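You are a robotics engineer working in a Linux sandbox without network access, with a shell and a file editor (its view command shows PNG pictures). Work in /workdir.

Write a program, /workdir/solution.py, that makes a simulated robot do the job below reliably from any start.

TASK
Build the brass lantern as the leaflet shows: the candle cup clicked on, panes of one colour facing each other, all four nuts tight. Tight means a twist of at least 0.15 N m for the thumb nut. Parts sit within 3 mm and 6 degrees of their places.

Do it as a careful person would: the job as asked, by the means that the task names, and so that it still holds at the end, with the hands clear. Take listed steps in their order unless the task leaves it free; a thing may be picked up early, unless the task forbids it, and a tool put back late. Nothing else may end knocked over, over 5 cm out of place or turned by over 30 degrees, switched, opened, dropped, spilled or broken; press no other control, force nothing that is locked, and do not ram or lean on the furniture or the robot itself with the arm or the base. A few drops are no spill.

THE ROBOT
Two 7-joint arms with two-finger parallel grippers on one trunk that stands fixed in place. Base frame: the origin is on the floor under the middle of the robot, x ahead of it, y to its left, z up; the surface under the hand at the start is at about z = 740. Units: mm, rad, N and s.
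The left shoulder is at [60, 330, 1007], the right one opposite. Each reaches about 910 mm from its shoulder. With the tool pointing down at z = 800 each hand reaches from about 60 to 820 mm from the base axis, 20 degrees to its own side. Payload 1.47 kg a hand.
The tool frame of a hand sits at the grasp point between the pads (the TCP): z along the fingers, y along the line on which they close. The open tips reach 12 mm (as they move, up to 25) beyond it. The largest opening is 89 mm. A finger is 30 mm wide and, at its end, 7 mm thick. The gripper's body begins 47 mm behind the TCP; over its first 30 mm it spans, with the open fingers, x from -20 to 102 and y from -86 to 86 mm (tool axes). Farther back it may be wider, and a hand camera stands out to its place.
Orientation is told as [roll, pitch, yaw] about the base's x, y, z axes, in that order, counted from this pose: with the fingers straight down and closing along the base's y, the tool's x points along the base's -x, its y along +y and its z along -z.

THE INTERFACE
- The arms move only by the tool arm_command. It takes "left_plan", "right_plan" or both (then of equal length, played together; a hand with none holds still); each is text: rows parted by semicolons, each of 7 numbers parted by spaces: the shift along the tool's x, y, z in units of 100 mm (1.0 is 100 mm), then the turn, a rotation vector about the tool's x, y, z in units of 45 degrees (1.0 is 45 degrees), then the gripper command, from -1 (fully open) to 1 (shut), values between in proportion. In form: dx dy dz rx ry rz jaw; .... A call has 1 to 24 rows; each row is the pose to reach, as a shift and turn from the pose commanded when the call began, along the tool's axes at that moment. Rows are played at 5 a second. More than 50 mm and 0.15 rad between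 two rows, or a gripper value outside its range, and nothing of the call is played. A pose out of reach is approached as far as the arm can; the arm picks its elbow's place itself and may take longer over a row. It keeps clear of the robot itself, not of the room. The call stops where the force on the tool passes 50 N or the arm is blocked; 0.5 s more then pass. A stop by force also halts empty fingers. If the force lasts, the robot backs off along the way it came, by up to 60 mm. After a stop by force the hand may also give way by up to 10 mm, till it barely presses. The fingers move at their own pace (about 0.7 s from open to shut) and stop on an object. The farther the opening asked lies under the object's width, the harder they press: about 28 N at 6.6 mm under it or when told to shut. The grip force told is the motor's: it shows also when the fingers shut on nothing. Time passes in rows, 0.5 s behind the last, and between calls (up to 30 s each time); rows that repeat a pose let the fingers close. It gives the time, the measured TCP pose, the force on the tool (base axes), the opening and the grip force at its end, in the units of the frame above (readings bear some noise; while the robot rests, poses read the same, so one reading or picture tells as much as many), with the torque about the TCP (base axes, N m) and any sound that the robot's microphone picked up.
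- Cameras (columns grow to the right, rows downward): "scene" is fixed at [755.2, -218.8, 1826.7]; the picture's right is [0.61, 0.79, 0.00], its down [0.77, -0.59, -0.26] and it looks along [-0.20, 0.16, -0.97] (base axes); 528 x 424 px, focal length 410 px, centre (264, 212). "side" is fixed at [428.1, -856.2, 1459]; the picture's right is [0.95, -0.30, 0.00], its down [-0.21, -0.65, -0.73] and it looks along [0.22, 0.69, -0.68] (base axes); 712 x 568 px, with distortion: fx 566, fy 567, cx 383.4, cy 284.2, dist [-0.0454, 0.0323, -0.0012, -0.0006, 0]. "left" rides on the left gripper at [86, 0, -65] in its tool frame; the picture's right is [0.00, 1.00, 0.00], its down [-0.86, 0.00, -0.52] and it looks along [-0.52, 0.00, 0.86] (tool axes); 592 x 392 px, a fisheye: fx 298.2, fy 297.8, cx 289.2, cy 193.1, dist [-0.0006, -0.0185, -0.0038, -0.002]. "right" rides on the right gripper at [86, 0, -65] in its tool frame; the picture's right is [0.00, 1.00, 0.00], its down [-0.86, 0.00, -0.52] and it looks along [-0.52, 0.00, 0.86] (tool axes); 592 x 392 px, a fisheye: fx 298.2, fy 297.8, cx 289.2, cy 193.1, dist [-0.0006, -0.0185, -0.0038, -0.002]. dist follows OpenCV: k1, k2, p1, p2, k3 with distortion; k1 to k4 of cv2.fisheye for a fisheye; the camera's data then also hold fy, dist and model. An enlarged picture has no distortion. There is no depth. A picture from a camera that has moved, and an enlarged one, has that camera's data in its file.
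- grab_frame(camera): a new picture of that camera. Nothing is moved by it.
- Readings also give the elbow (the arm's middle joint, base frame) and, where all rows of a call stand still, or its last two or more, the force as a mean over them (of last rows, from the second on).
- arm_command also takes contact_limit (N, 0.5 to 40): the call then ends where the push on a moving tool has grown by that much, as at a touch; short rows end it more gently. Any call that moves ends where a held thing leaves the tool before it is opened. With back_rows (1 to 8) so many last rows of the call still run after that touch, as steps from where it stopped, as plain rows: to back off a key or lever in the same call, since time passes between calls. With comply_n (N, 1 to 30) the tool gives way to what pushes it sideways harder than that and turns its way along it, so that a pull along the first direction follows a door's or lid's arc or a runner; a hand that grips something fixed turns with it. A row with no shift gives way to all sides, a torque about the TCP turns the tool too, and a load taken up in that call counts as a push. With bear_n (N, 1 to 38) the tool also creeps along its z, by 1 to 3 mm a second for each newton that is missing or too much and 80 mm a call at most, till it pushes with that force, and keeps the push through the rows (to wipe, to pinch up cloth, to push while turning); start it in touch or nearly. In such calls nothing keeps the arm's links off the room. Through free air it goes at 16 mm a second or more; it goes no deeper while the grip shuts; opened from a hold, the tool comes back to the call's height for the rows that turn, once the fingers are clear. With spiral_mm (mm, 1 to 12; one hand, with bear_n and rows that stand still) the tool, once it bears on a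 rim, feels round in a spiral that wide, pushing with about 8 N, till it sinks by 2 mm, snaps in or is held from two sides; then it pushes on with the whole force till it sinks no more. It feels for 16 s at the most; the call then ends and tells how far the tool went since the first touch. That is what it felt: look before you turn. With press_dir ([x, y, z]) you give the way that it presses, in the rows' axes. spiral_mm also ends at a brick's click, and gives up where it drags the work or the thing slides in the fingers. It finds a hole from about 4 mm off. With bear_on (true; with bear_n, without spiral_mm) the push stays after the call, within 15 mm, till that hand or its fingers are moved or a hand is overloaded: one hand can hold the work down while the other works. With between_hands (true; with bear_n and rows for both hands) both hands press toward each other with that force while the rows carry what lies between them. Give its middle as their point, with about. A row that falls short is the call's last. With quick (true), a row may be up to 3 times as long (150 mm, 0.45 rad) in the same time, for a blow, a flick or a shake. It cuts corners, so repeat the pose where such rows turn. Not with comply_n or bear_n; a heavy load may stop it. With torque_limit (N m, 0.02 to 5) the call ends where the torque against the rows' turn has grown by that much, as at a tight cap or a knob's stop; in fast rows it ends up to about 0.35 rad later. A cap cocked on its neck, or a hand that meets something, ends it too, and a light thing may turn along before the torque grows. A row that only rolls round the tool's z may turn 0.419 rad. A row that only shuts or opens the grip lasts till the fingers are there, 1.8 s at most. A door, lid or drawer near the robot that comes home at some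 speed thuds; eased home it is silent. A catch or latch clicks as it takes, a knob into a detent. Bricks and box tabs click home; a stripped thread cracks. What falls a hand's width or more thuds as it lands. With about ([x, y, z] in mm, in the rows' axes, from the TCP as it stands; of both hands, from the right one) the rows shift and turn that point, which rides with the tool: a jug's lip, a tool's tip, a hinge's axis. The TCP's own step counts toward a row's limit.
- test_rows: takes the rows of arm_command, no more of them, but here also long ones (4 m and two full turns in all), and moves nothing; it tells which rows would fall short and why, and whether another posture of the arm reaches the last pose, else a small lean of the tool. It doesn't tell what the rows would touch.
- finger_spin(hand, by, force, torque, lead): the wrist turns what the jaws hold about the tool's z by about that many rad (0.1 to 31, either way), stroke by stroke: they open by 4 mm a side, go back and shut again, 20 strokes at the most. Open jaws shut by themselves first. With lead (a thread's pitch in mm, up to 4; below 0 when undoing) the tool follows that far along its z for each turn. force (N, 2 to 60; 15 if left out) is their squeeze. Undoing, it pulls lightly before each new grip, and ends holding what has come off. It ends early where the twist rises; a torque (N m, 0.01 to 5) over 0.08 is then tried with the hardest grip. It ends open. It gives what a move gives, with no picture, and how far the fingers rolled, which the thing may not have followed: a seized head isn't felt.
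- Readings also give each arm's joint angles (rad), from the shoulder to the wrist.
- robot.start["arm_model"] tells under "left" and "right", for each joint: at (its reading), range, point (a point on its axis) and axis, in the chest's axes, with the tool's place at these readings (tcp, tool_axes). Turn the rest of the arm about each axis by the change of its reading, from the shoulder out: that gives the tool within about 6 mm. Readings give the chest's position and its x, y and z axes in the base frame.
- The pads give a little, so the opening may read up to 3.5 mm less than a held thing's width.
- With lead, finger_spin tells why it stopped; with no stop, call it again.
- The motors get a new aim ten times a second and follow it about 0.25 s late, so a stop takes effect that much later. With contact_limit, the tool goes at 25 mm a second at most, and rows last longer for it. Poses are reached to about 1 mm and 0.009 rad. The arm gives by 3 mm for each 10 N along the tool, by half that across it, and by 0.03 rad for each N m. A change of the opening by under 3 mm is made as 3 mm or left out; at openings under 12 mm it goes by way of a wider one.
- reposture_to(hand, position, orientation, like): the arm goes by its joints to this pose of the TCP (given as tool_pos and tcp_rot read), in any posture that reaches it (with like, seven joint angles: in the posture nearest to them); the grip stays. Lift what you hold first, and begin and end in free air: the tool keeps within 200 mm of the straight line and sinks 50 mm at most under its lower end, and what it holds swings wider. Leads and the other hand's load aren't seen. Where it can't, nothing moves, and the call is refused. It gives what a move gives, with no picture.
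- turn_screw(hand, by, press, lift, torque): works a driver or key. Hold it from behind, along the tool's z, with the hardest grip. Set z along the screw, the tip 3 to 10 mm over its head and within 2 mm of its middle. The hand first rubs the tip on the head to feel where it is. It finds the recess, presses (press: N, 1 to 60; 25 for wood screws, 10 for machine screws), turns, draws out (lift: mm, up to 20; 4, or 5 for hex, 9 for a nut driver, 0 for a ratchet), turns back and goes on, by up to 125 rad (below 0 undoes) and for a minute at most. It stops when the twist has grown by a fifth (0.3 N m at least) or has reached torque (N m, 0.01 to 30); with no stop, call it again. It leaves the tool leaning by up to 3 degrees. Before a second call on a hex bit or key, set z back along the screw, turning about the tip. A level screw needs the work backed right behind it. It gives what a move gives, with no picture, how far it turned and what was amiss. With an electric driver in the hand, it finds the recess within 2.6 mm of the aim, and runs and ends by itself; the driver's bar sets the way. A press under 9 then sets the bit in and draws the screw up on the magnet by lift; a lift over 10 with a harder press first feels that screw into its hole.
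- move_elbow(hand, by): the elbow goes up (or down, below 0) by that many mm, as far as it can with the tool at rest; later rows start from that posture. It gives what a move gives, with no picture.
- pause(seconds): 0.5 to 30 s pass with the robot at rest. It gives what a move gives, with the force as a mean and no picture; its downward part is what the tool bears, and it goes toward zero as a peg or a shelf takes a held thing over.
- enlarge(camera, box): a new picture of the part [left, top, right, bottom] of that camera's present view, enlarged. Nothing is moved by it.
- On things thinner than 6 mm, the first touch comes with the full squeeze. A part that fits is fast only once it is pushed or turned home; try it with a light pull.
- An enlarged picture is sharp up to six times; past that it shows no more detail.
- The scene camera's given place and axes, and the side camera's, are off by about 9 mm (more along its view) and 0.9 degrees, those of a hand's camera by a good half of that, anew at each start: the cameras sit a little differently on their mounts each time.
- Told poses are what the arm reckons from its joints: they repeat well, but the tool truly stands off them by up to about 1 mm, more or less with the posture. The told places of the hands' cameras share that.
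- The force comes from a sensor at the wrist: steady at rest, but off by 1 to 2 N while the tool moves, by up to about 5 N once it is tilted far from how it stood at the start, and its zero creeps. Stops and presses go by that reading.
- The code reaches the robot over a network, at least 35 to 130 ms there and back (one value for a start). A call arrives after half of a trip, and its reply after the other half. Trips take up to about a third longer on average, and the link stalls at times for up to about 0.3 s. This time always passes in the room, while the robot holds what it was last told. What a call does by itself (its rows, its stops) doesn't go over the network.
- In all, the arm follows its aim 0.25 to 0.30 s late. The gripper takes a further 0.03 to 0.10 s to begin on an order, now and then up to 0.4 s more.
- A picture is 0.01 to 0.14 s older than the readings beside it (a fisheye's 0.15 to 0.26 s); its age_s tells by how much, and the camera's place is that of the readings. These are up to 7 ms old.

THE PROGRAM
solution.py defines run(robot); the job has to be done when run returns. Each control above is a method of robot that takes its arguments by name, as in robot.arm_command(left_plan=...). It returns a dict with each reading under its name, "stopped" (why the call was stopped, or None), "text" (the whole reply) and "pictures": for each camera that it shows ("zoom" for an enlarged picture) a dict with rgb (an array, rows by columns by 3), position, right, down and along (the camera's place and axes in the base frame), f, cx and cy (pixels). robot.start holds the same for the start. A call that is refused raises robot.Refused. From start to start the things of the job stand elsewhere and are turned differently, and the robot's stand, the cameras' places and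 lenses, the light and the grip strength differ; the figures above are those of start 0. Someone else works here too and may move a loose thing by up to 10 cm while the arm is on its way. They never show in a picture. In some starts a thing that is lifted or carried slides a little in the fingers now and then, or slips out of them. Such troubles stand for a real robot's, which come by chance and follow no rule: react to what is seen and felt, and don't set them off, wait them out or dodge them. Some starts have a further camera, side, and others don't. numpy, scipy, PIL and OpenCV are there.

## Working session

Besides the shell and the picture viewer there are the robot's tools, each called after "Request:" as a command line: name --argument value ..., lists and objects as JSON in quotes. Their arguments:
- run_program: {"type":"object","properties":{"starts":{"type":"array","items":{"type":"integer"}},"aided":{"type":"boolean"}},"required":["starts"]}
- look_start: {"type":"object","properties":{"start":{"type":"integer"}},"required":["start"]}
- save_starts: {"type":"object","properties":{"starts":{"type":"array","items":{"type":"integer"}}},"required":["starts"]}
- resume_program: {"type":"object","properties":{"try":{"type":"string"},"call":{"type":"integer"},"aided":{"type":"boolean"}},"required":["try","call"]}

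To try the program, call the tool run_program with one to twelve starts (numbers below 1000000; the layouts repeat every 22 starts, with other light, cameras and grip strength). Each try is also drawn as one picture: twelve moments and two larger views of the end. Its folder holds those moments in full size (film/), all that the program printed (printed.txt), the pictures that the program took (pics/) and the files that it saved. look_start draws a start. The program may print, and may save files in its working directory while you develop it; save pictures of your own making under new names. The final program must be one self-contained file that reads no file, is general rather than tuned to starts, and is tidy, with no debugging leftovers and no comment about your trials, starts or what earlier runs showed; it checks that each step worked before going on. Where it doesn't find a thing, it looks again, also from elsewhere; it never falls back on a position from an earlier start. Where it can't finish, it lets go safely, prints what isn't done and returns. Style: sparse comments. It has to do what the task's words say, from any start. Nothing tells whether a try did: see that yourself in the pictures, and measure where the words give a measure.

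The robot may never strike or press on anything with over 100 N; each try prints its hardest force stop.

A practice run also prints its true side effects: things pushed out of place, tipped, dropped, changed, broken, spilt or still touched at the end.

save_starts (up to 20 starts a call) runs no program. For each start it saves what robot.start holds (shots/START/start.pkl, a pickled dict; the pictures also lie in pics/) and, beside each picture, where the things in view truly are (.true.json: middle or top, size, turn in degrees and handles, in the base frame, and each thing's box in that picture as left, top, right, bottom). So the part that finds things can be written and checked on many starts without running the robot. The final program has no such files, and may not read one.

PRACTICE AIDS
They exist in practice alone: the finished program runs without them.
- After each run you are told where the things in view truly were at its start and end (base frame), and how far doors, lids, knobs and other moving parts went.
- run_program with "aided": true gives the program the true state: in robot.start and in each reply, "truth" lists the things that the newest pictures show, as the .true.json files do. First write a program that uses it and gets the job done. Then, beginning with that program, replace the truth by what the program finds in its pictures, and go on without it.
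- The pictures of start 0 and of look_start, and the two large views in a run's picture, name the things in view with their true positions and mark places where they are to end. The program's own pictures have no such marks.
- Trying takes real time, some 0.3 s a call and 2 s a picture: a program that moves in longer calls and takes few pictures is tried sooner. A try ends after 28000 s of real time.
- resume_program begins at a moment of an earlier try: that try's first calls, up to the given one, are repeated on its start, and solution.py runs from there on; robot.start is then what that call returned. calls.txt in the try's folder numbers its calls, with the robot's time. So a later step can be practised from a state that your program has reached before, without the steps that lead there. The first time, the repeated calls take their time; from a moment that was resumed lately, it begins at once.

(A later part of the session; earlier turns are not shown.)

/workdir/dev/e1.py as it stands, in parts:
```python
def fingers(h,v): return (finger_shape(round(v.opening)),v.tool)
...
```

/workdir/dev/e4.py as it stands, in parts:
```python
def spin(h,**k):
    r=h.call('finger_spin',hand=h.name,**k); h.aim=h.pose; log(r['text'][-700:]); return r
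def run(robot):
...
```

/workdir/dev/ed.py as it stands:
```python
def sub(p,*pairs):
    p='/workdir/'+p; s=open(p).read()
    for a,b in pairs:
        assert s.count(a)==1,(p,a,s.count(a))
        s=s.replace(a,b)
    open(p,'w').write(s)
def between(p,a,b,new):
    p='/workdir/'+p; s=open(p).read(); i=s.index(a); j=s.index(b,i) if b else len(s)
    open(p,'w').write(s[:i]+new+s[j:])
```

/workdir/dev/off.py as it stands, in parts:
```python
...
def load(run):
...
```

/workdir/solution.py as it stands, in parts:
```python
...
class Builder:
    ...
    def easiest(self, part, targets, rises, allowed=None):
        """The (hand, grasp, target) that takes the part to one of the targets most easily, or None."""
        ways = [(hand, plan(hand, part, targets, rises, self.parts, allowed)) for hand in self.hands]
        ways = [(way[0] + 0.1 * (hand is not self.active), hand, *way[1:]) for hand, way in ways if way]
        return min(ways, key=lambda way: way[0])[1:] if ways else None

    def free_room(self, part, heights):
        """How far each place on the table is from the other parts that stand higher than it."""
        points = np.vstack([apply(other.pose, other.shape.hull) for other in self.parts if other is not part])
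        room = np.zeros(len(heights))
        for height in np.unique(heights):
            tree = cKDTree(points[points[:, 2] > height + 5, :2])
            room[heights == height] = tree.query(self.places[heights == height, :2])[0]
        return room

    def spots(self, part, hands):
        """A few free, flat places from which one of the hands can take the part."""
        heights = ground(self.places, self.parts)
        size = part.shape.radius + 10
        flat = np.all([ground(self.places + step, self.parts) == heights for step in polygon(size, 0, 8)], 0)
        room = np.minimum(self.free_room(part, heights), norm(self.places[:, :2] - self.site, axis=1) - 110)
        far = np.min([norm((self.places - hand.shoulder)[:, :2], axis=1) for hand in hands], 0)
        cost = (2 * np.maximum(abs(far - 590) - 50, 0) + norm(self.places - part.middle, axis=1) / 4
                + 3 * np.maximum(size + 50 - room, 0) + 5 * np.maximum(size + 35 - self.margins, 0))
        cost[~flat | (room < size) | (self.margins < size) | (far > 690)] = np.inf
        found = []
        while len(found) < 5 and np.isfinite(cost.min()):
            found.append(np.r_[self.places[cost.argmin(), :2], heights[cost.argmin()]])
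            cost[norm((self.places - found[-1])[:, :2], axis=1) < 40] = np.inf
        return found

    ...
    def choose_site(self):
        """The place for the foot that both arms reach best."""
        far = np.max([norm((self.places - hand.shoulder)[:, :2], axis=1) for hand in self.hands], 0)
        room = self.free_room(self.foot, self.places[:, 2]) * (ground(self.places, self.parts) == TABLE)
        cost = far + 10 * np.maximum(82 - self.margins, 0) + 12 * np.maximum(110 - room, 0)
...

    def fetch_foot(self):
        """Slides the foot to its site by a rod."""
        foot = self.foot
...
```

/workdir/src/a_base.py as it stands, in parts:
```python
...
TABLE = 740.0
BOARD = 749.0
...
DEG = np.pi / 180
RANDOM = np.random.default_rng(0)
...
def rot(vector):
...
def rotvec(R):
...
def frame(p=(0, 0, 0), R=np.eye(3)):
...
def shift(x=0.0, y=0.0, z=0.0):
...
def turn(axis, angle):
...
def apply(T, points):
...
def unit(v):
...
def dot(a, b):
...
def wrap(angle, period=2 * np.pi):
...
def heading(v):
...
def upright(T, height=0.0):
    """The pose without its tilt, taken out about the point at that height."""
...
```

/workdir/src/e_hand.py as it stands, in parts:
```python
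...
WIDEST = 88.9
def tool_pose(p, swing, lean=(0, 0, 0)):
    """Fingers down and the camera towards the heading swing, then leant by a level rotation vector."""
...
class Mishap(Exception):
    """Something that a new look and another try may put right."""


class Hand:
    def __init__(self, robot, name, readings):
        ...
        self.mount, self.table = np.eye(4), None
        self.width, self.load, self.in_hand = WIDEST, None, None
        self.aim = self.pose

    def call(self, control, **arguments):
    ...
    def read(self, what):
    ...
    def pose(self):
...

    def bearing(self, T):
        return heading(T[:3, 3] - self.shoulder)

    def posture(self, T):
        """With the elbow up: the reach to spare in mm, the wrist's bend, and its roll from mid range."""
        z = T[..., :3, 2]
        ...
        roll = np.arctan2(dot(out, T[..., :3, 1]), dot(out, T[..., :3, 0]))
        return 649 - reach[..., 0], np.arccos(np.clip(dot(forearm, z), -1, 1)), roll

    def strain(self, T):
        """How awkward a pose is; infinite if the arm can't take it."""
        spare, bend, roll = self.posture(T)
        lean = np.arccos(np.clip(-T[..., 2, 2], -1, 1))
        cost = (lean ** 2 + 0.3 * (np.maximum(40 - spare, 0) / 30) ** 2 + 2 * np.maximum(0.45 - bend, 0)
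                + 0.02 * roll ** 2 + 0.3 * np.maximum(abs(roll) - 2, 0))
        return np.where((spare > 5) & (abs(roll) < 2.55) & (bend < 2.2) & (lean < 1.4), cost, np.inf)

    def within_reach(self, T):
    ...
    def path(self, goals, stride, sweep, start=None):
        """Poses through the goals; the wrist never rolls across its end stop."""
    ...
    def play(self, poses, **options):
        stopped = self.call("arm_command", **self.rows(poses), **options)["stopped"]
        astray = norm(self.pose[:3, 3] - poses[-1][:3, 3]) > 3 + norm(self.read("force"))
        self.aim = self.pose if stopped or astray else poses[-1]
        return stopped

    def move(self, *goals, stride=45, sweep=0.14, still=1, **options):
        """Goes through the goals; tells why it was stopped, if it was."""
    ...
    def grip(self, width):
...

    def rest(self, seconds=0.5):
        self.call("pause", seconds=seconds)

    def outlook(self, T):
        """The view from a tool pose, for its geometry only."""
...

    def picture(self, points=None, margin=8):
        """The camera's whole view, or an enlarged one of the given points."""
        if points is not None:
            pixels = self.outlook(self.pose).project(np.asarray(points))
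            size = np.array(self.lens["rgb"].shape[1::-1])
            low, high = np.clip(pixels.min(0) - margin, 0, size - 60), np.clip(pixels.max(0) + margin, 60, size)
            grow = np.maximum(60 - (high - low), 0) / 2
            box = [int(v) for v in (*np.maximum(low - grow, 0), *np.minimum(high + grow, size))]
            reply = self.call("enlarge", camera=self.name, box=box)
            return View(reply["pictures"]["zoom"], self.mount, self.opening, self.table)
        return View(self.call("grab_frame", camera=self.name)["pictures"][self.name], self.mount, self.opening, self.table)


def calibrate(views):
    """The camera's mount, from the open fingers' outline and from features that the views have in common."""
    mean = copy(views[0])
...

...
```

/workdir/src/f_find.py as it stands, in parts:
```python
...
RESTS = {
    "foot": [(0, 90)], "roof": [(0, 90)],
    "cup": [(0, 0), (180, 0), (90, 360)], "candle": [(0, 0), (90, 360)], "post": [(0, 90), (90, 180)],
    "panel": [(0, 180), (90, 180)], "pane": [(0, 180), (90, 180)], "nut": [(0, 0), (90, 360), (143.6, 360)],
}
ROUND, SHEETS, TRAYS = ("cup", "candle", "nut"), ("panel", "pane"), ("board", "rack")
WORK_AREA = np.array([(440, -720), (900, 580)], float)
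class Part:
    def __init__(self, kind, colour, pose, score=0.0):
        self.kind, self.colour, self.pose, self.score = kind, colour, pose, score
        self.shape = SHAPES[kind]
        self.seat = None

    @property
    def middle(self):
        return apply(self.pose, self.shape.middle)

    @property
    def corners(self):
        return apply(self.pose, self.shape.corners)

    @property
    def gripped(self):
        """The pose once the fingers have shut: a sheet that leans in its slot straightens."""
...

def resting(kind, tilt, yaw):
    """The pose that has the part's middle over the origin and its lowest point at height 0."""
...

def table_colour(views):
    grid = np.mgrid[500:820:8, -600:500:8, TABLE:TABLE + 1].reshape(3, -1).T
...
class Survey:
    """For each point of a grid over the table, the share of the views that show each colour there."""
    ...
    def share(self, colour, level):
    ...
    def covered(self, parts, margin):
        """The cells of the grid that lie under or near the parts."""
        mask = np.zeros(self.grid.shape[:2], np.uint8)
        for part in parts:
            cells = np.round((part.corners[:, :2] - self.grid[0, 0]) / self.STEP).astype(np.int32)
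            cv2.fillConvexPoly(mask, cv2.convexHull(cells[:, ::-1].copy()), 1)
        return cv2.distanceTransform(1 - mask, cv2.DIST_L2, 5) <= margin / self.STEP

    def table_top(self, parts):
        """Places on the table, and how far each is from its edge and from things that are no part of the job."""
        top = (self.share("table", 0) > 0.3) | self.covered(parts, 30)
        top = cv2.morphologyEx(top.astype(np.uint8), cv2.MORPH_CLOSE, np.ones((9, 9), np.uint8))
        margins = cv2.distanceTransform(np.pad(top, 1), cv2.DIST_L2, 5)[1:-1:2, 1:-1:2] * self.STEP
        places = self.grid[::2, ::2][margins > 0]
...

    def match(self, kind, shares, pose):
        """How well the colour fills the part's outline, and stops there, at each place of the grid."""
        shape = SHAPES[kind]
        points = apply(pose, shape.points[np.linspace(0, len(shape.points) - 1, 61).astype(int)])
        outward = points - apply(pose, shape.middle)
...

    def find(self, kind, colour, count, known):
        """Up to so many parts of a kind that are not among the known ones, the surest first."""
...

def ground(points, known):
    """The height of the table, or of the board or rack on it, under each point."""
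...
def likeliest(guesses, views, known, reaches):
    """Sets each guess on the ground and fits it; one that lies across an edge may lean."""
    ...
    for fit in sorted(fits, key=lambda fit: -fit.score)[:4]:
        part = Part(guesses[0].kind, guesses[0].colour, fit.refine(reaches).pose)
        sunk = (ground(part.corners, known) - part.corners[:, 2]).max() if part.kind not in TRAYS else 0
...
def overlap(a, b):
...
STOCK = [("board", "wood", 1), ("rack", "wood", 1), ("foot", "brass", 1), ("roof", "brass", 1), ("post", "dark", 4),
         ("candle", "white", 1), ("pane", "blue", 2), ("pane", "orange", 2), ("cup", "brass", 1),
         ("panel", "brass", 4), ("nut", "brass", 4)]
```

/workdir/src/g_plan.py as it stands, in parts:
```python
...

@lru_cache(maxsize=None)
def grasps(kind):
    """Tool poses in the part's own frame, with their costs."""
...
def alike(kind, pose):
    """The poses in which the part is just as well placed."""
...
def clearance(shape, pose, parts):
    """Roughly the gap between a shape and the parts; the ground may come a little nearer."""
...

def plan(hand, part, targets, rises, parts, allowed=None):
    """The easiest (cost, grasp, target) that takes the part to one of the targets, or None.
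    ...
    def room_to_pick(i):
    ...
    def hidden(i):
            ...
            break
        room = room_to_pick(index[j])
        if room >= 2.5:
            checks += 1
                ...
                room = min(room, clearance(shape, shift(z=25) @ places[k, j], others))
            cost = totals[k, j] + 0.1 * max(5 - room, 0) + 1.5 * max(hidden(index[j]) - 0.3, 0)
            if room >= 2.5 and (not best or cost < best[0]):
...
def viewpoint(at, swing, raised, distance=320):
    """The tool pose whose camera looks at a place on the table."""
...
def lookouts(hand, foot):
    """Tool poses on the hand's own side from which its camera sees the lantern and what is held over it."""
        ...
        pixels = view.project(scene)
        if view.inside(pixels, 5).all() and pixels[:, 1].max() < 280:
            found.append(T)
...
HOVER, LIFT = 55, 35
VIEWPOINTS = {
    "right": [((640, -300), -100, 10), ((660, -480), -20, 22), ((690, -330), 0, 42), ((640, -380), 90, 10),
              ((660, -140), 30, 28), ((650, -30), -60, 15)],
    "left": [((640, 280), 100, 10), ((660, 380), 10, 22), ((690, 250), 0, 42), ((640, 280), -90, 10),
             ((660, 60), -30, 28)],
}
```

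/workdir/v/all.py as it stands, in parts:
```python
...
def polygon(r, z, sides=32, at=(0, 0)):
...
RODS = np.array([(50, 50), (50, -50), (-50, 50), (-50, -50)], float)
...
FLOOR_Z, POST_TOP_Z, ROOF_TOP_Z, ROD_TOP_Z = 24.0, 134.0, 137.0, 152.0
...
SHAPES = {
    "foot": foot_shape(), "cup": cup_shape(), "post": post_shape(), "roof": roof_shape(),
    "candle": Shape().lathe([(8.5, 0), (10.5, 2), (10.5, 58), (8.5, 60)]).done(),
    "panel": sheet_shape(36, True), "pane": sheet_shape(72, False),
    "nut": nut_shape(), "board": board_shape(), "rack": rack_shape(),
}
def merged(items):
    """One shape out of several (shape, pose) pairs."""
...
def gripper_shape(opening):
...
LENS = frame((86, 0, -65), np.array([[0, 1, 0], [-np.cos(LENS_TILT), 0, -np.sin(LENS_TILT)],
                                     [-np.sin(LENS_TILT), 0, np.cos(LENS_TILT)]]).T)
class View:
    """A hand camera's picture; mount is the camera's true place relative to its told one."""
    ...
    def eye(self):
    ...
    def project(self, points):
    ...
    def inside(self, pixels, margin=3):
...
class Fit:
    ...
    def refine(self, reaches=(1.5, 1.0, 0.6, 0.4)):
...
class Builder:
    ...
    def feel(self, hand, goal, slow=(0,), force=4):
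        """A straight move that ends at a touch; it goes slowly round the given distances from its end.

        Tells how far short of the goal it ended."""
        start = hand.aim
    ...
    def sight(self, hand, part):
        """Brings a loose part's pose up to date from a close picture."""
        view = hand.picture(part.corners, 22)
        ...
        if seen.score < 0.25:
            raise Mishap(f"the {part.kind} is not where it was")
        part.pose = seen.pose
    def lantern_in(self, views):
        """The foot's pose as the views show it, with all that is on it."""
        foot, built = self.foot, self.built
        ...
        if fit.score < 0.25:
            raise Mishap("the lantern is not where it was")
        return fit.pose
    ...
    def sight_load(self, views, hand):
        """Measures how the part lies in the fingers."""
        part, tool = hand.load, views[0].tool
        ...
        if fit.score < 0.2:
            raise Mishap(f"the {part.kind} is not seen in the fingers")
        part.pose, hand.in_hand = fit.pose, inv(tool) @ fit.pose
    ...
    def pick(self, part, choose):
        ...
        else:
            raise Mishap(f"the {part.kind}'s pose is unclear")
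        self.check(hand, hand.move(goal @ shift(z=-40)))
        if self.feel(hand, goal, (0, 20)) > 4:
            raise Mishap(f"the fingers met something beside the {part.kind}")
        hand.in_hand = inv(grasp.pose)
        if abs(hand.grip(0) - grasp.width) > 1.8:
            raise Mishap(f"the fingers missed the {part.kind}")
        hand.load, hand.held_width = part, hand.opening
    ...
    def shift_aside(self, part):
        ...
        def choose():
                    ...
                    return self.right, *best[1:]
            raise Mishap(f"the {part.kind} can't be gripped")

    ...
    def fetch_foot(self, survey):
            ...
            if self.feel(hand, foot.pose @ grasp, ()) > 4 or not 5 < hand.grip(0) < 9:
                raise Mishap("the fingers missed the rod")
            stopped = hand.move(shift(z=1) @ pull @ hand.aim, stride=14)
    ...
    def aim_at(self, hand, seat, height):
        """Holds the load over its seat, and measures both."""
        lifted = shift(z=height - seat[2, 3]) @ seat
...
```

```bash
cd /workdir; cp -r src /tmp/src_old; cat > /tmp/p.py <<'E'
exec(open('/workdir/dev/ed.py').read())
# ---- hands
sub('src/e_hand.py',
('''    """Something that a new look and another try may put right."""
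''','''    """Something that a new look and another try may put right; part is a thing whose place is in doubt."""

    def __init__(self, text, part=None):
        super().__init__(text)
        self.part = part


class NoWay(Mishap):
    """No grasp takes the part from where it is to where it is wanted."""
'''),
("""        self.width, self.load, self.in_hand = WIDEST, None, None
        self.aim = self.pose
""","""        self.width, self.load, self.grasp = WIDEST, None, None
        self.aim, self.role = self.pose, "working"
"""),
("""    def bearing(self, T):""","""    @property
    def in_hand(self):
        return inv(self.grasp.pose)

    @property
    def twisted(self):
        forearm, bend = self.read("joint angles")[4:6]
        return abs(forearm) > 1.8 or bend < -0.3

    def bearing(self, T):"""),
("the wrist's bend, and its roll from mid range.","the wrist's bend and roll, and the forearm's twist."),
("""        return 649 - reach[..., 0], np.arccos(np.clip(dot(forearm, z), -1, 1)), roll
""","""        bend = dot(forearm, z)
        twist = dot(unit(z - bend[..., None] * forearm), unit(forearm * forearm[..., 2:] - Z))
        return 649 - reach[..., 0], np.arccos(np.clip(bend, -1, 1)), roll, np.arccos(np.clip(twist, -1, 1))
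"""),
("spare, bend, roll = self.posture(T)","spare, bend, roll, twist = self.posture(T)"),
("""                + 0.02 * roll ** 2 + 0.3 * np.maximum(abs(roll) - 2, 0))
        return np.where((spare > 5) & (abs(roll) < 2.55) & (bend < 2.2) & (lean < 1.4), cost, np.inf)
""","""                + 0.02 * roll ** 2 + 0.3 * np.maximum(abs(roll) - 2, 0) + 0.5 * np.maximum(twist - 1.1, 0))
        possible = (spare > 5) & (abs(roll) < 2.55) & (abs(bend - 1.2) < 1) & (twist < 1.6) & (lean < 1.4)
        return np.where(possible, cost, np.inf)
"""),
("""        astray = norm(self.pose[:3, 3] - poses[-1][:3, 3]) > 3 + norm(self.read("force"))
        self.aim = self.pose if stopped or astray else poses[-1]
        return stopped
""","""        miss = inv(poses[-1]) @ self.pose
        if not stopped and norm(miss[:3, 3]) + 100 * norm(rotvec(miss)) > 8 + norm(self.read("force")):
            stopped = "fell short"
        self.aim = self.pose if stopped else poses[-1]
        return stopped
"""),
("""    def rest(self, seconds=0.5):
        self.call("pause", seconds=seconds)
""","""    def act(self, control, **arguments):
        \"\"\"A control that moves this hand by itself.\"\"\"
        reply = self.call(control, hand=self.name, **arguments)
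        self.aim = self.pose
        return reply

    def untwist(self):
        like = [*self.read("joint angles")[:4].tolist(), 0, 1.3, 0]
        R = tool_pose((0, 0, 0), self.bearing(self.aim))[:3, :3] @ np.diag([-1.0, 1, -1])
        self.act("reposture_to", position=self.aim[:3, 3].tolist(),
                 orientation=Rotation.from_matrix(R).as_euler("xyz").tolist(), like=like)
"""))
between('src/e_hand.py','    def picture(self','def calibrate','''    def picture(self, points=None, margin=8):
        """The camera's whole view, or an enlarged one of the given points."""
        if points is None:
            picture = self.call("grab_frame", camera=self.name)["pictures"][self.name]
        else:
            pixels = self.outlook(self.pose).project(np.asarray(points))
            size = np.array(self.lens["rgb"].shape[1::-1])
            low, high = np.clip(pixels.min(0) - margin, 0, size - 60), np.clip(pixels.max(0) + margin, 60, size)
            grow = np.maximum(60 - (high - low), 0) / 2
            box = [int(v) for v in (*np.maximum(low - grow, 0), *np.minimum(high + grow, size))]
            picture = self.call("enlarge", camera=self.name, box=box)["pictures"]["zoom"]
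        return View(picture, self.mount, self.opening, self.table)


''')
# ---- finding
sub('src/f_find.py',
("""    def __init__(self, kind, colour, pose, score=0.0):
        self.kind, self.colour, self.pose, self.score = kind, colour, pose, score
        self.shape = SHAPES[kind]
        self.seat = None
""","""    def __init__(self, kind, colour, pose=np.eye(4), shape=None):
        self.kind, self.colour, self.pose, self.shape = kind, colour, pose, shape or SHAPES[kind]
        self.score, self.seat = 0.0, None

    def at(self, pose):
        return Part(self.kind, self.colour, pose, self.shape)
"""),
("""    "foot": [(0, 90)], "roof": [(0, 90)],""","""    "foot": [(0, 90)], "lantern": [(0, 360)], "roof": [(0, 90)],"""),
)
between('src/f_find.py','def resting(kind','def table_colour','''def resting(part, tilt, yaw):
    """The pose that has the part's middle over the origin and its lowest point at height 0."""
    T = turn(Z, yaw * DEG) @ turn(X, tilt * DEG) @ shift(*-part.shape.middle)
    return shift(z=-apply(T, part.shape.corners)[:, 2].min()) @ T


def rests(part):
    if part.kind in TRAYS:
        return [resting(part, 0, yaw) for yaw in range(-20, 21, 2)]
    step = min(400 / part.shape.radius, 24)
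    return [resting(part, tilt, yaw) for tilt, period in RESTS[part.kind] for yaw in np.arange(0, period or 1, step)]


''')
sub('src/f_find.py',
("""    def table_top(self, parts):""","""    def table_outline(self):
        \"\"\"The corners of the table, as far as the views show it.\"\"\"
        top = cv2.morphologyEx((self.share("table", 0) > 0.5).astype(np.uint8), cv2.MORPH_OPEN, np.ones((5, 5), np.uint8))
        return cv2.convexHull(self.grid[top > 0].astype(np.float32))[:, 0]

    def cells(self, outline):
        mask = np.zeros(self.grid.shape[:2], np.uint8)
        cells = np.round((outline[:, :2] - self.grid[0, 0]) / self.STEP).astype(np.int32)
        return cv2.fillConvexPoly(mask, cv2.convexHull(cells[:, ::-1].copy()), 1)

    def table_top(self, outline, parts):"""),
("""self.covered(parts, 30)
""","""self.covered(parts, 30)
"""),
("""        margins = cv2.distanceTransform(np.pad(top, 1),""","""        margins = cv2.distanceTransform(np.pad(top * self.cells(outline), 1),"""),
("""        mask = np.zeros(self.grid.shape[:2], np.uint8)
        for part in parts:
            cells = np.round((part.corners[:, :2] - self.grid[0, 0]) / self.STEP).astype(np.int32)
            cv2.fillConvexPoly(mask, cv2.convexHull(cells[:, ::-1].copy()), 1)
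""","""        mask = np.zeros(self.grid.shape[:2], np.uint8)
        for part in parts:
            mask |= self.cells(part.corners)
"""),
("def match(self, kind, shares, pose):","def match(self, shape, shares, pose):"),
("        shape = SHAPES[kind]\n        points = apply(pose, shape.points[np","        points = apply(pose, shape.points[np"),
)
between('src/f_find.py','    def find(self','def ground(','''    def find(self, sample, count, known, outline):
        """Up to so many parts like the sample that are not among the known ones, the surest first."""
        poses = [shift(z=TABLE if sample.kind in TRAYS else TABLE + 5) @ pose for pose in rests(sample)]
        free = ~self.covered([part for part in known if part.colour == sample.colour], 5)
        shares = lru_cache(lambda level: self.share(sample.colour, level) * free)
        matches = np.array([self.match(sample.shape, shares, pose) for pose in poses])
        best = matches.max(0) * free * self.cells(outline) * np.where(self.grid[..., 0] < 810, 1, 0.3)
        found = []
        for _ in range(count + 8):
            cell = np.unravel_index(best.argmax(), best.shape)
            if best[cell] < 0.06 or sum(part.score > 0.38 + 0.5 * best[cell] for part in found) >= count:
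                break
            near = norm(self.grid - self.grid[cell], axis=2)
            scores, places = matches[:, near < 10], self.grid[near < 10]
            guesses = [sample.at(shift(*places[scores[i].argmax()]) @ poses[i])
                       for i in np.argsort(-scores.max(1))[:12 if sample.kind in ROUND else 4]]
            part = self.confirm(guesses, known + found)
            if part:
                part.score += 0.5 * best[cell]
                found.append(part)
                best[self.covered([part], 6)] = 0
            best[near < 18] = 0
        return sorted(found, key=lambda part: -part.score)[:count]

    def showing(self, point, within=np.inf):
        """The nearest views that have the point in them."""
        views = [view for view in self.views if view.inside(view.project(point), 15) and norm(view.eye - point) < within]
        return sorted(views, key=lambda view: norm(view.eye - point))[:5]

    def confirm(self, guesses, known):
        guesses = [guess for guess in guesses if not any(overlap(guess, part) for part in known)]
        if not guesses:
            return None
        part = likeliest(guesses, self.showing(guesses[0].middle), known, (2.5, 1.5, 1))
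        return part if part.score > 0.25 and not any(overlap(part, other) for other in known) else None


''')
sub('src/f_find.py',("part = Part(guesses[0].kind, guesses[0].colour, fit.refine(reaches).pose)","part = guesses[0].at(fit.refine(reaches).pose)"))
# ---- planning
between('src/g_plan.py','def plan(','    @lru_cache(maxsize=None)\n    def room_to_pick','''def plan(hand, part, targets, rises, parts, allowed=None, whim=0.0):
    """The easiest (cost, grasp, target) that takes the part to one of the targets, or None.

    rises: the heights over the target at which the hand has to be able to hold it.
    whim: a random cost, so that a new try goes another way."""
    held = hand.load is part
    found, poses, costs = ([hand.grasp], hand.grasp.pose[None], np.zeros(1)) if held else grasps(part.kind)
    picks = part.gripped @ poses
    if not held:
        costs = costs + np.maximum.reduce([hand.strain(T) for T in (picks, picks @ shift(z=-HOVER), shift(z=LIFT) @ picks)])
        costs[abs(picks[:, 2, 1]) > 0.45] = np.inf
    if allowed:
        costs[~allowed(poses)] = np.inf
    index = np.flatnonzero(np.isfinite(costs))
    places = np.array(targets)[:, None] @ poses[index]
    totals = costs[index] + np.maximum.reduce([hand.strain(shift(z=rise) @ places) for rise in (0, *rises)])
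    totals += whim * RANDOM.random(totals.shape)
    totals[abs(places[..., 2, 1]) > 0.2] = np.inf
    others = [other for other in parts if other is not part]

''')
sub('src/g_plan.py',
("        room = room_to_pick(index[j])\n","        room = 10 if held else room_to_pick(index[j])\n"),
("1.5 * max(hidden(index[j]) - 0.3, 0)","1.5 * max(hidden(index[j]) - 0.3, 0) * (not held)"),
("if view.inside(pixels, 5).all() and pixels[:, 1].max() < 280:","if view.inside(pixels, 5).all() and pixels[:, 1].max() < 280 and norm((T - foot)[:2, 3]) > 260:"),
("(690, -330), 0, 42)","(690, -330), 0, 35)"),("(690, 250), 0, 42)","(690, 250), 0, 35)"))
E
python3 /tmp/p.py
cat > src/h_job.py <<'E'
# ---------------------------------------------------------------- the job

# The height over the table of each part's underside where it meets the lantern, and where it ends.
HEIGHTS = {
    "cup": (33, FLOOR_Z), "candle": (51, 36), "post": (ROD_TOP_Z, FLOOR_Z), "panel": (POST_TOP_Z, FLOOR_Z),
    "pane": (POST_TOP_Z, FLOOR_Z + 36), "roof": (ROD_TOP_Z, POST_TOP_Z), "nut": (ROD_TOP_Z, ROOF_TOP_Z),
}
OVER_RODS = ROD_TOP_Z + 14
SIDES = [turn(Z, k * np.pi / 2) @ shift(y=50) for k in range(4)]
STEPS = ([("cup", "brass", np.eye(4)), ("candle", "white", np.eye(4))]
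         + [("post", "dark", shift(*rod)) for rod in RODS]
         + [("panel", "brass", side) for side in SIDES]
         + [("pane", colour, side) for colour, side in zip(("blue", "orange") * 2, SIDES)]
         + [("roof", "brass", np.eye(4))]
         + [("nut", "brass", shift(*rod)) for rod in RODS])
NUDGES = [(0, 0), (0, 0), (1.8, 0), (-1.8, 0), (0, 1.8), (0, -1.8)]
PITCH, TWIST = 1.0, 0.3


class Builder:
    def __init__(self, robot):
        self.robot, self.readings = robot, dict(robot.start)
        self.hands = [Hand(robot, name, self.readings) for name in ("left", "right")]
        self.parts, self.tries, self.misses = [], 0, 0
        self.outline = self.places = self.margins = self.site = None

    def loose(self, kind, colour=None):
        return [part for part in self.parts
                if part.kind == kind and part.seat is None and colour in (None, part.colour)]

    @property
    def foot(self):
        return self.loose("foot")[0]

    @property
    def built(self):
        return [part for part in self.parts if part.seat is not None]

    @property
    def carrier(self):
        return next((hand for hand in self.hands if hand.load), None)

    def other(self, hand):
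        return self.hands[hand is self.hands[0]]

    def besides(self, *parts):
        return [part for part in self.parts if part not in parts]

    # ------------------------------------------------------------ moving about

    def room(self, hand, T):
        others = self.besides(hand.load)
        gap = clearance(gripper_shape(round(max(hand.width, hand.opening))), T, others)
        return min(gap, clearance(hand.load.shape, T @ hand.in_hand, others)) if hand.load else gap

    def lifted(self, hand, T, level):
        """The pose raised till nothing of the hand or its load is under the level."""
        points = [apply(T, gripper_shape(round(hand.opening)).corners)]
        if hand.load:
            points.append(apply(T @ hand.in_hand, hand.load.shape.corners))
        return hand.within_reach(shift(z=max(level - np.vstack(points)[:, 2].min(), 0)) @ T)

    def on_own_side(self, hand, T):
        beyond = (self.foot.pose[1, 3] - apply(T, [(0, 0, 0), (0, 0, -247)])[:, 1]) * hand.side
        return beyond.max() < 90

    def park(self, hand):
        if hand.role != "parked":
            self.travel(hand, tool_pose((350, 440 * hand.side, 1020), 0.5 * hand.side), "parked")

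    def travel(self, hand, goal, role="working"):
        """Up, across and down, clear of all that is known. Only one hand works over the table at a time."""
        other = self.other(hand)
        if role == "working" and not (other.role == "watching" and self.on_own_side(hand, goal)):
            self.park(other)
        hand.role = role
        if hand.twisted:
            self.check(hand, hand.move(self.lifted(hand, hand.aim, 1010)))
            hand.untwist()
        routes = []
        for level in range(800 if self.parts else 920, 1000, 20):
            up, over = self.lifted(hand, hand.aim, level), self.lifted(hand, goal, level)
            gaps = []
            for a, b, enough in ((up, over, 14), (hand.aim, up, 1), (over, goal, 1)):
                rooms = (self.room(hand, T) - enough for T in hand.path([b], 25, 0.25, a))
                gaps.append(next((room for room in rooms if room < 0), 0) if not any(gaps[:1]) else -99)
            routes.append((gaps[0] == 0, sum(gaps), -level if gaps[0] == 0 else level, up, over))
            if not any(gaps):
                break
        up, over = max(routes, key=lambda route: route[:3])[3:]
        goals = [T for T, end in ((up, hand.aim), (over, goal)) if norm(T - end) > 1] + [goal]
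        self.check(hand, hand.move(*goals, still=2))

    def check(self, hand, stopped=None):
        part = hand.load
        if part:
            part.pose = hand.pose @ hand.in_hand
            if hand.opening < hand.grasp.width - 1.6:
                hand.load = None
                raise Mishap(f"the {part.kind} slipped out of the fingers", part)
        if stopped:
            raise Mishap(f"the {hand.name} hand was stopped: {stopped}")

    def feel(self, hand, goal, slow=(0,), force=4):
        """A straight move that ends at a touch; it goes slowly round the given distances from its end.

        Tells how far short of the goal the touch was."""
        way = goal[:3, 3] - hand.aim[:3, 3]
        left, poses = norm(way), []
        while left > 0 or not poses:
            ahead = min([left - mark - 5 for mark in slow if left > mark - 4] + [40])
            left = max(left - max(ahead, 2.5), 0)
            poses.append(frame(goal[:3, 3] - unit(way) * left, goal[:3, :3]))
        stopped = hand.play(poses[:24], contact_limit=force)
        self.check(hand)
        return (goal[:3, 3] - hand.pose[:3, 3]) @ unit(way) if stopped else 0.0

    def withdraw(self, hand):
        """Straight up, till the hand and its load are clear of the lantern and of what else is near."""
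        near = [part.corners[:, 2].max() for part in self.besides(hand.load)
                if norm((part.middle - hand.aim[:3, 3])[:2]) < part.shape.radius + 20]
        goal = self.lifted(hand, hand.aim, max(near + [BOARD + 20]) + 14)
        if norm(goal - hand.aim) > 1:
            self.check(hand, hand.move(goal, stride=20 if hand.load else 30, still=2))

    # ------------------------------------------------------------ looking

    def look_from(self, hand, T):
        for _ in range(10):
            T = hand.within_reach(T)
            if not self.parts or self.room(hand, T) > 25:
                break
            T = shift(z=20) @ T
        self.travel(hand, T)
        return hand.picture()

    def tour(self, hand, turned=0):
        return [self.look_from(hand, viewpoint(at, swing + turned, raised)) for at, swing, raised in VIEWPOINTS[hand.name]]

    def look_round(self, point):
        hand = self.carrier or min(self.hands, key=lambda hand: norm(point - hand.shoulder) - 80 * (hand.role == "working"))
        hand.width = hand.width if hand.load else WIDEST
        bearing = hand.bearing(frame(point)) / DEG
        return [self.look_from(hand, viewpoint(point, bearing + swing, raised, 270))
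                for swing, raised in ((-100, 5), (-35, 15), (35, 15), (100, 5))]

    def missing(self):
        counts = [(kind, colour, count - sum((part.kind, part.colour) == (kind, colour) for part in self.parts))
                  for kind, colour, count in STOCK]
        return [(Part(kind, colour), count) for kind, colour, count in counts if count > 0]

    def take_stock(self):
        views = []
        for hand in self.hands:
            own = self.tour(hand)
            hand.mount = calibrate(own)
            for view in own:
                view.pose = view.told @ hand.mount
            hand.table = table_colour(own)
            for view in own:
                view.table = hand.table
            views += own
        survey = Survey(views, WORK_AREA)
        self.outline = survey.table_outline()
        self.register(survey)
        self.places, self.margins = survey.table_top(self.outline, self.parts)
        self.search(views)

    def register(self, survey):
        """Forgets the loose parts that the survey doesn't show in their places, and finds the missing ones."""
        held = self.carrier and self.carrier.load
        for part in self.besides(held, *self.built):
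            views = survey.showing(part.middle, 420)
            if len(views) < 2 or part.kind in TRAYS:
                continue
            if part.kind == "foot":
                self.find_lantern(survey)
            elif not self.refit(part, views, (2.5, 1.5, 1), 0.3):
                self.parts.remove(part)
        for sample, count in self.missing():
            self.parts += survey.find(sample, count, self.parts, self.outline)

    def search(self, views):
        """Looks over the whole table again, from other places, while parts are missing."""
        for turned in (25, -25):
            if self.missing() and not self.carrier:
                views = views[-11:] + [view for hand in self.hands for view in self.tour(hand, turned)]
                self.register(Survey(views, WORK_AREA))

    def refit(self, part, views, reaches, least):
        guesses = [part.at(part.pose)]
        if part.kind == "nut":
            guesses += [part.at(frame(part.middle) @ pose) for pose in rests(part)]
        seen = likeliest(guesses, views, self.besides(part), reaches)
        if seen.score > least:
            part.pose = seen.pose
        return seen.score > least

    def sight(self, hand, part):
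        """Brings a loose part's pose up to date from a close picture."""
        if not self.refit(part, [hand.picture(part.corners, 22)], (2, 1.3, 0.8, 0.5), 0.33):
            raise Mishap(f"the {part.kind} is not where it was", part)

    @property
    def lantern(self):
        shape = merged([(self.foot.shape, np.eye(4))] + [(part.shape, part.seat) for part in self.built])
        return Part("lantern", "brass", upright(self.foot.pose, 100), shape)

    def lantern_in(self, views):
        """The foot's pose as the views show it, with all that is on it."""
        fit = self.lantern.fit(views, self.besides(self.foot, *self.built), (2.5, 2.5, 1.2, 0.3, 0.3, 1.5))
        if fit.search(2).refine().score < 0.3:
            raise Mishap("the lantern is not where it was", self.foot)
        return fit.pose

    def sight_lantern(self, *views):
        self.foot.pose = self.lantern_in(views)
        for part in self.built:
            part.pose = self.foot.pose @ part.seat

    def find_lantern(self, survey):
        try:
            self.sight_lantern(*survey.showing(self.foot.middle))
        except Mishap:
            for found in survey.find(self.lantern, 1, self.besides(self.foot, *self.built), self.outline):
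                turned = heading(found.pose[:3, 0]) - heading(self.foot.pose[:3, 0])
                self.foot.pose = found.pose @ turn(Z, wrap(turned, np.pi / 2) - turned)
                self.sight_lantern(*survey.showing(self.foot.middle))

    def tied(self, view):
        """The view, shifted so that it shows the lantern where another view did."""
        view.pose = self.foot.pose @ inv(self.lantern_in([view])) @ view.pose
        return view

    def sight_load(self, views, hand):
        """Measures how the part lies in the fingers."""
        part, tool = hand.load, views[0].tool
        part.pose = tool @ hand.in_hand
        for spread in ((1.5, 0.15, 3, 0.3, 1.5, 0.4), (5, 0.2, 8, 0.5, 6, 0.6)):
            fit = part.fit(views, self.built, spread, tool @ shift(z=12)).search(spread[0]).search(1.5).refine()
            if fit.score > 0.4:
                break
        if fit.score < 0.2:
            raise Mishap(f"the {part.kind} is not seen in the fingers")
        part.pose, hand.grasp = fit.pose, hand.grasp._replace(pose=inv(fit.pose) @ tool)

    def second_view(self, hand, points):
        """The other hand's view of the lantern, from across the first hand's line of sight."""
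        other = self.other(hand)
        poses = lookouts(other, self.foot.pose)
        along = abs(unit(((poses @ LENS)[:, :3, 3] - self.foot.middle) * [1, 1, 0]) @ hand.aim[:3, 0])
        away = norm(poses[:, :3, 3] - other.aim[:3, 3], axis=1)
        best = (other.strain(poses) + 2 * np.maximum(along - 0.75, 0) + np.minimum(away, 30) / 200).argmin()
        if away[best] > 20:
            self.travel(other, poses[best], "watching")
        view = other.picture(points)
        view.fingers.append((gripper_shape(round(hand.opening)), hand.pose))
        return view

    # ------------------------------------------------------------ picking and placing

    def easiest(self, part, targets, rises, allowed=None):
        """The (hand, grasp, target) that takes the part to one of the targets most easily, or None."""
        hands = [self.carrier] if self.carrier else self.hands
        ways = [(hand, plan(hand, part, targets, rises, self.parts, allowed, 0.15 * (self.tries > 1))) for hand in hands]
        ways = [(way[0] + 0.1 * (hand.role != "working"), hand, *way[1:]) for hand, way in ways if way]
        return min(ways, key=lambda way: way[0])[1:] if ways else None

    def take(self, part, choose):
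        """Grips the part by the grasp that choose gives; tells the hand and the part's target."""
        hand, grasp, target = choose()
        if hand.load:
            return hand, target
        for _ in range(3):
            hand.width = grasp.opening
            self.travel(hand, part.gripped @ grasp.pose @ shift(z=-HOVER))
            self.sight(hand, part)
            goal = part.gripped @ grasp.pose
            change = inv(hand.aim) @ goal @ shift(z=-HOVER)
            if (norm(change[:3, 3]) < 12 and norm(rotvec(change)) < 0.17
                    and clearance(gripper_shape(grasp.opening), goal, self.parts) > 1.5):
                break
            hand, grasp, target = choose()
        else:
            raise Mishap(f"the {part.kind}'s pose is unclear", part)
        self.check(hand, hand.move(goal @ shift(z=-40)))
        if self.feel(hand, goal, (0, 20)) > 4:
            hand.move(goal @ shift(z=-HOVER))
            raise Mishap(f"the fingers met something beside the {part.kind}", part)
        if abs(hand.grip(0) - grasp.width) > 1.8:
            hand.grip(grasp.opening)
            hand.move(goal @ shift(z=-HOVER))
            raise Mishap(f"the fingers missed the {part.kind}", part)
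        hand.load, hand.grasp = part, grasp._replace(width=hand.opening)
        return hand, target

    def lift(self, hand):
        if hand.load.corners[:, 2].min() < BOARD + LIFT - 10:
            self.check(hand, hand.move(shift(z=LIFT) @ hand.aim, stride=15, still=0))

    def let_go(self, hand):
        self.check(hand)
        hand.load = None
        hand.grip(hand.grasp.opening)
        self.withdraw(hand)

    def free_room(self, part, heights):
        """How far each place on the table is from the other parts that stand higher than it."""
        points = np.vstack([apply(other.pose, other.shape.hull) for other in self.besides(part)])
        room = np.zeros(len(heights))
        for height in np.unique(heights):
            tree = cKDTree(points[points[:, 2] > height + 5, :2])
            room[heights == height] = tree.query(self.places[heights == height, :2])[0]
        return room

    def spots(self, part, hands):
        """A few free, flat places from which one of the hands can take the part."""
        heights = ground(self.places, self.parts)
        size = part.shape.radius + 10
        flat = np.all([ground(self.places + step, self.parts) == heights for step in polygon(size, 0, 8)], 0)
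        track = np.linspace(self.foot.pose[:2, 3], self.site, 8)
        room = np.minimum(self.free_room(part, heights), cKDTree(track).query(self.places[:, :2])[0] - 95)
        far = np.min([norm((self.places - hand.shoulder)[:, :2], axis=1) for hand in hands], 0)
        cost = (2 * np.maximum(abs(far - 590) - 50, 0) + norm(self.places - part.middle, axis=1) / 4
                + 3 * np.maximum(size + 50 - room, 0) + 5 * np.maximum(size + 35 - self.margins, 0))
        cost[~flat | (room < size) | (self.margins < size) | (far > 690)] = np.inf
        found = []
        while len(found) < 5 and np.isfinite(cost.min()):
            found.append(np.r_[self.places[cost.argmin(), :2], heights[cost.argmin()]])
            cost[norm((self.places - found[-1])[:, :2], axis=1) < 40] = np.inf
        return found

    def set_aside(self, part, hands):
        """Sets the part down for one of the hands: upright if that can be done, else lying ready for it."""
        def choose():
            spots = self.spots(part, hands)
            for tilt, spot in product((0, 90), spots):
                bearing = min(self.hands, key=lambda hand: norm(spot - hand.shoulder)).bearing(frame(spot)) / DEG
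                yaws = bearing + np.array((-15, 0, 15, 165, 180, 195)) if tilt else range(0, 360, 15)
                targets = [frame(spot) @ resting(part, tilt, yaw) @ turn(Z, roll)
                           for yaw in yaws for roll in ((0, np.pi) if tilt else (0,))]
                way = self.easiest(part, targets, (25,))
                if way:
                    return way
            raise NoWay(f"the {part.kind} can't be gripped", part)

        hand, target = self.take(part, choose)
        self.lift(hand)
        self.travel(hand, shift(z=25) @ target @ hand.grasp.pose)
        self.sight_load([hand.picture(part.corners, 25)], hand)
        self.check(hand, hand.move(shift(z=12) @ target @ hand.grasp.pose))
        self.feel(hand, shift(z=-4) @ target @ hand.grasp.pose, (4,), 3)
        self.let_go(hand)

    # ------------------------------------------------------------ building

    def secure_nuts(self):
        """Stands up the nuts that lie on the board, where they could roll off."""
        if self.carrier:
            self.set_aside(self.carrier.load, self.hands)
        passed = []
        for _ in range(8):
            nuts = [nut for nut in self.loose("nut")
                    if nut.pose[2, 2] < 0.95 and nut not in passed and ground(nut.corners, self.parts).max() > TABLE]
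            if not nuts:
                return
            nut = min(nuts, key=lambda nut: nut.middle[0])
            try:
                self.set_aside(nut, self.hands)
            except NoWay:
                passed.append(nut)

    def choose_site(self):
        """The place for the foot that both arms reach best."""
        far = np.max([norm((self.places - hand.shoulder)[:, :2], axis=1) for hand in self.hands], 0)
        room = self.free_room(self.foot, self.places[:, 2]) * (ground(self.places, self.parts) == TABLE)
        cost = far + 10 * np.maximum(82 - self.margins, 0) + 12 * np.maximum(110 - room, 0)
        self.site = self.places[cost.argmin(), :2]

    def fetch_foot(self):
        """Slides the foot to its site by a rod."""
        foot = self.foot
        for _ in range(4):
            way = np.r_[self.site - foot.pose[:2, 3], 0]
            if norm(way) < 15:
                return
            rod = max(RODS, key=lambda rod: foot.pose[:3, :2] @ rod @ way)
            lead = foot.pose[:3, :2] @ rod
            angle = wrap(heading(lead) - heading(way))
            swung = 2 * np.arctan(np.tan(angle / 2) * np.exp(-norm(way) / 200)) - angle
            pull = frame(way + rot(Z * swung) @ lead - lead)
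            options = []
            for hand, quarter, pitch in product(self.hands, range(4), (0, 10, 20, 30)):
                grasp = tool_pose((*rod, 124), quarter * np.pi / 2) @ turn(Y, pitch * DEG) @ shift(z=-12)
                T = foot.pose @ grasp
                cost = sum(hand.strain(P) for P in (T, T @ shift(z=-80), pull @ T)) + 0.1 * (hand.role != "working")
                options.append((cost, hand, grasp))
            _, hand, grasp = min(options, key=lambda option: option[0])
            hand.width = 30
            self.travel(hand, foot.pose @ grasp @ shift(z=-75))
            self.sight_lantern(hand.picture(foot.corners))
            self.check(hand, hand.move(foot.pose @ grasp @ shift(z=-55)))
            if self.feel(hand, foot.pose @ grasp, ()) > 4 or not 5 < hand.grip(0) < 9:
                raise Mishap("the fingers missed the rod", foot)
            stopped = hand.move(shift(z=1) @ pull @ hand.aim, stride=14)
            hand.grip(30)
            pivot = hand.pose @ inv(grasp) @ shift(*rod, 124)
            self.check(hand, hand.move(hand.aim @ shift(z=-75), still=2))
            view = hand.picture()
            guesses = [foot.at(shift(*pivot[:2, 3], TABLE) @ turn(Z, heading(foot.pose[:3, 0]) + extra * DEG) @ shift(*-rod))
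                       for extra in range(-50, 51, 4)]
            foot.pose = likeliest(guesses, [view], self.besides(foot), (3, 2, 1)).pose
            self.sight_lantern(view)
            self.check(hand, stopped)

    def height_over(self, part, seat):
        """How far over the seat the part is; infinite if it isn't in line with it."""
        offset = inv(self.foot.pose @ seat) @ part.pose
        return offset[2, 3] if norm(offset[:2, 3]) < 3 and offset[2, 2] > 0.99 else np.inf

    def aim_at(self, hand, seat, entry):
        """Holds the load over its seat, and measures both."""
        part = hand.load
        self.travel(hand, self.foot.pose @ shift(z=OVER_RODS - seat[2, 3]) @ seat @ hand.grasp.pose)
        points = np.vstack([part.corners, self.foot.corners])
        own, second = hand.picture(points, 12), self.second_view(hand, points)
        if part.kind == "roof":
            # The roof hides the lantern from its own hand, so it is the roof that ties the views together.
            self.sight_load([own], hand)
            seen = part.fit([second], self.built, (2, 2, 2, 0.3, 0.3, 0.3)).search(2).refine().pose
            second.pose = part.pose @ inv(seen) @ second.pose
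            self.sight_lantern(own, second)
        else:
            self.sight_lantern(own)
            self.sight_load([own, self.tied(second)], hand)
        if entry < POST_TOP_Z:
            goal = self.foot.pose @ shift(z=entry + 14 - seat[2, 3]) @ seat @ hand.grasp.pose
            self.check(hand, hand.move(shift(z=hand.aim[2, 3] - goal[2, 3]) @ goal, still=0))
            self.check(hand, hand.move(goal, contact_limit=4, still=2))
            self.sight_lantern(hand.picture(self.foot.corners[self.foot.corners[:, 2] < TABLE + 40], 12))
        nudge = np.r_[NUDGES[self.misses % len(NUDGES)], 0] @ hand.aim[:3, :3].T * [1, 1, 0]
        over = frame(nudge) @ self.foot.pose @ shift(z=entry + 7 - seat[2, 3]) @ seat
        self.check(hand, hand.move(over @ hand.grasp.pose, stride=20))
        return frame((over - part.pose)[:3, 3] * [1, 1, 0]) @ hand.aim

    def lower(self, hand, over, height, depth):
        """Lowers the load from that height to its seat, which is depth under the mouth; tells how far short it stays."""
        goal = shift(z=-height) @ over
        for _ in range(3):
            short = 4 + self.feel(hand, shift(z=4) @ goal, (depth - 4,), 12)
            if not 6 < short < depth - 12:
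                break
        return short if short > 6 else self.feel(hand, shift(z=-5) @ goal, (0, 8), 5) - 5

    def click_on(self, hand):
        for force in (30, 38):
            hand.play([shift(z=-2 * k) @ hand.aim for k in range(1, 16)], contact_limit=force)
            if "snap" in self.readings["text"] or self.feel(hand, shift(z=7) @ hand.aim, (0, 5), 3) > 2:
                return
        raise Mishap("the cup didn't click on")

    def screw_down(self, hand, seat):
        lowest = (self.foot.pose @ seat)[2, 3] + 34
        hand.load, hand.width = None, hand.grasp.opening
        for _ in range(7):
            if hand.aim[2, 3] < lowest and hand.opening > hand.grasp.width + 4:
                self.check(hand, hand.move(shift(z=lowest + 2 - hand.aim[2, 3]) @ hand.aim))
            if "twist" in (hand.act("finger_spin", by=16, lead=PITCH, torque=TWIST)["stopped"] or ""):
                return True
        return False

    def confirm(self, hand, part, seat):
        """Finds the part on its way into the seat by looking; tells how far over the seat it is."""
        points = np.vstack([part.corners, self.foot.corners])
        views = [] if part.kind == "roof" else [hand.picture(points, 12)]
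        views = [self.tied(view) for view in views + [self.second_view(hand, points)]]
        entry, height = HEIGHTS[part.kind]
        fits = [part.at(self.foot.pose @ shift(z=rise) @ seat).fit(views, self.besides(part), (0.5, 0.5, 1.5, 0.3, 0.3, 1))
                for rise in np.arange(0, entry - height + 1, 5)]
        best = fits[0].search(1, 200).refine()
        if best.score < 0.45:
            best = max([best] + [fit.search(1, 200).refine() for fit in fits[1:]], key=lambda fit: fit.score)
        if best.score < 0.25:
            raise Mishap(f"the {part.kind} is not in its place", part)
        part.pose = best.pose
        return self.height_over(part, seat)

    def fit_on(self, kind, colour, place):
        entry, height = HEIGHTS[kind]
        seats, depth = alike(kind, shift(z=height) @ place), entry - height
        if not self.loose(kind, colour):
            self.search([])
        if not self.loose(kind, colour):
            raise Mishap(f"no {kind} is to be found")
        part = self.carrier.load if self.carrier else min(self.loose(kind, colour), key=lambda part: (
            self.height_over(part, seats[0]), min(norm(part.middle - hand.shoulder) for hand in self.hands)))

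        def choose():
            way = self.easiest(part, [self.foot.pose @ seat for seat in seats], (OVER_RODS - height,),
                               from_above if kind == "nut" else None)
            if not way:
                raise NoWay(f"the {kind} can't be taken to its place", part)
            return way[0], way[1], inv(self.foot.pose) @ way[2]

        for _ in range(3):
            try:
                hand, seat = self.take(part, choose)
                break
            except NoWay:
                top = self.foot.pose @ place @ tool_pose((0, 0, OVER_RODS + 2 * part.shape.middle[2] + 10), 0)
                hands = sorted(self.hands, key=lambda hand: -hand.posture(top)[0])
                self.set_aside(part, hands if hands[1].posture(top)[0] > 15 else hands[:1])
        else:
            hand, seat = self.take(part, choose)

        over, rise = hand.aim, self.height_over(part, seat)
        if rise > depth - 4:
            self.lift(hand)
            over, rise = self.aim_at(hand, seat, entry), depth + 7
        if self.lower(hand, over, rise, depth) > depth - 4:
            self.misses += 1
            raise Mishap(f"the {kind} didn't go in")
        if kind == "cup":
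            self.click_on(hand)
        fast = kind != "nut" or self.screw_down(hand, seat)
        self.let_go(hand)
        part.pose = self.foot.pose @ seat
        if self.confirm(hand, part, seat) > 2 or not fast:
            raise Mishap(f"the {kind} is not home")
        part.seat, part.pose = seat, self.foot.pose @ seat

    def recover(self, mishap):
        for hand in self.hands:
            if hand.role == "working":
                if not hand.load and hand.width == 0:
                    hand.grip(hand.grasp.opening if hand.grasp else 30)
                self.withdraw(hand)
        if mishap.part:
            views = self.look_round(mishap.part.middle)
            self.register(Survey(views, WORK_AREA))
            self.search(views)

    def persist(self, step, *arguments):
        """Does the step, and tries again after each mishap."""
        trouble, self.misses = None, 0
        for self.tries in range(10):
            try:
                if trouble:
                    self.recover(trouble)
                return step(*arguments)
            except Mishap as mishap:
                trouble = mishap
        raise trouble

    def build(self):
        self.take_stock()
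        if not self.loose("foot"):
            raise Mishap("the foot is not to be found")
        self.choose_site()
        self.persist(self.secure_nuts)
        self.persist(self.fetch_foot)
        for step in STEPS:
            self.persist(self.fit_on, *step)


def from_above(poses):
    return (poses[:, 2, 2] < -0.998) & (poses[:, 2, 3] > 33) & (abs(poses[:, :2, 3]).max(1) < 2.5)
E
```

```text
(no output)
```

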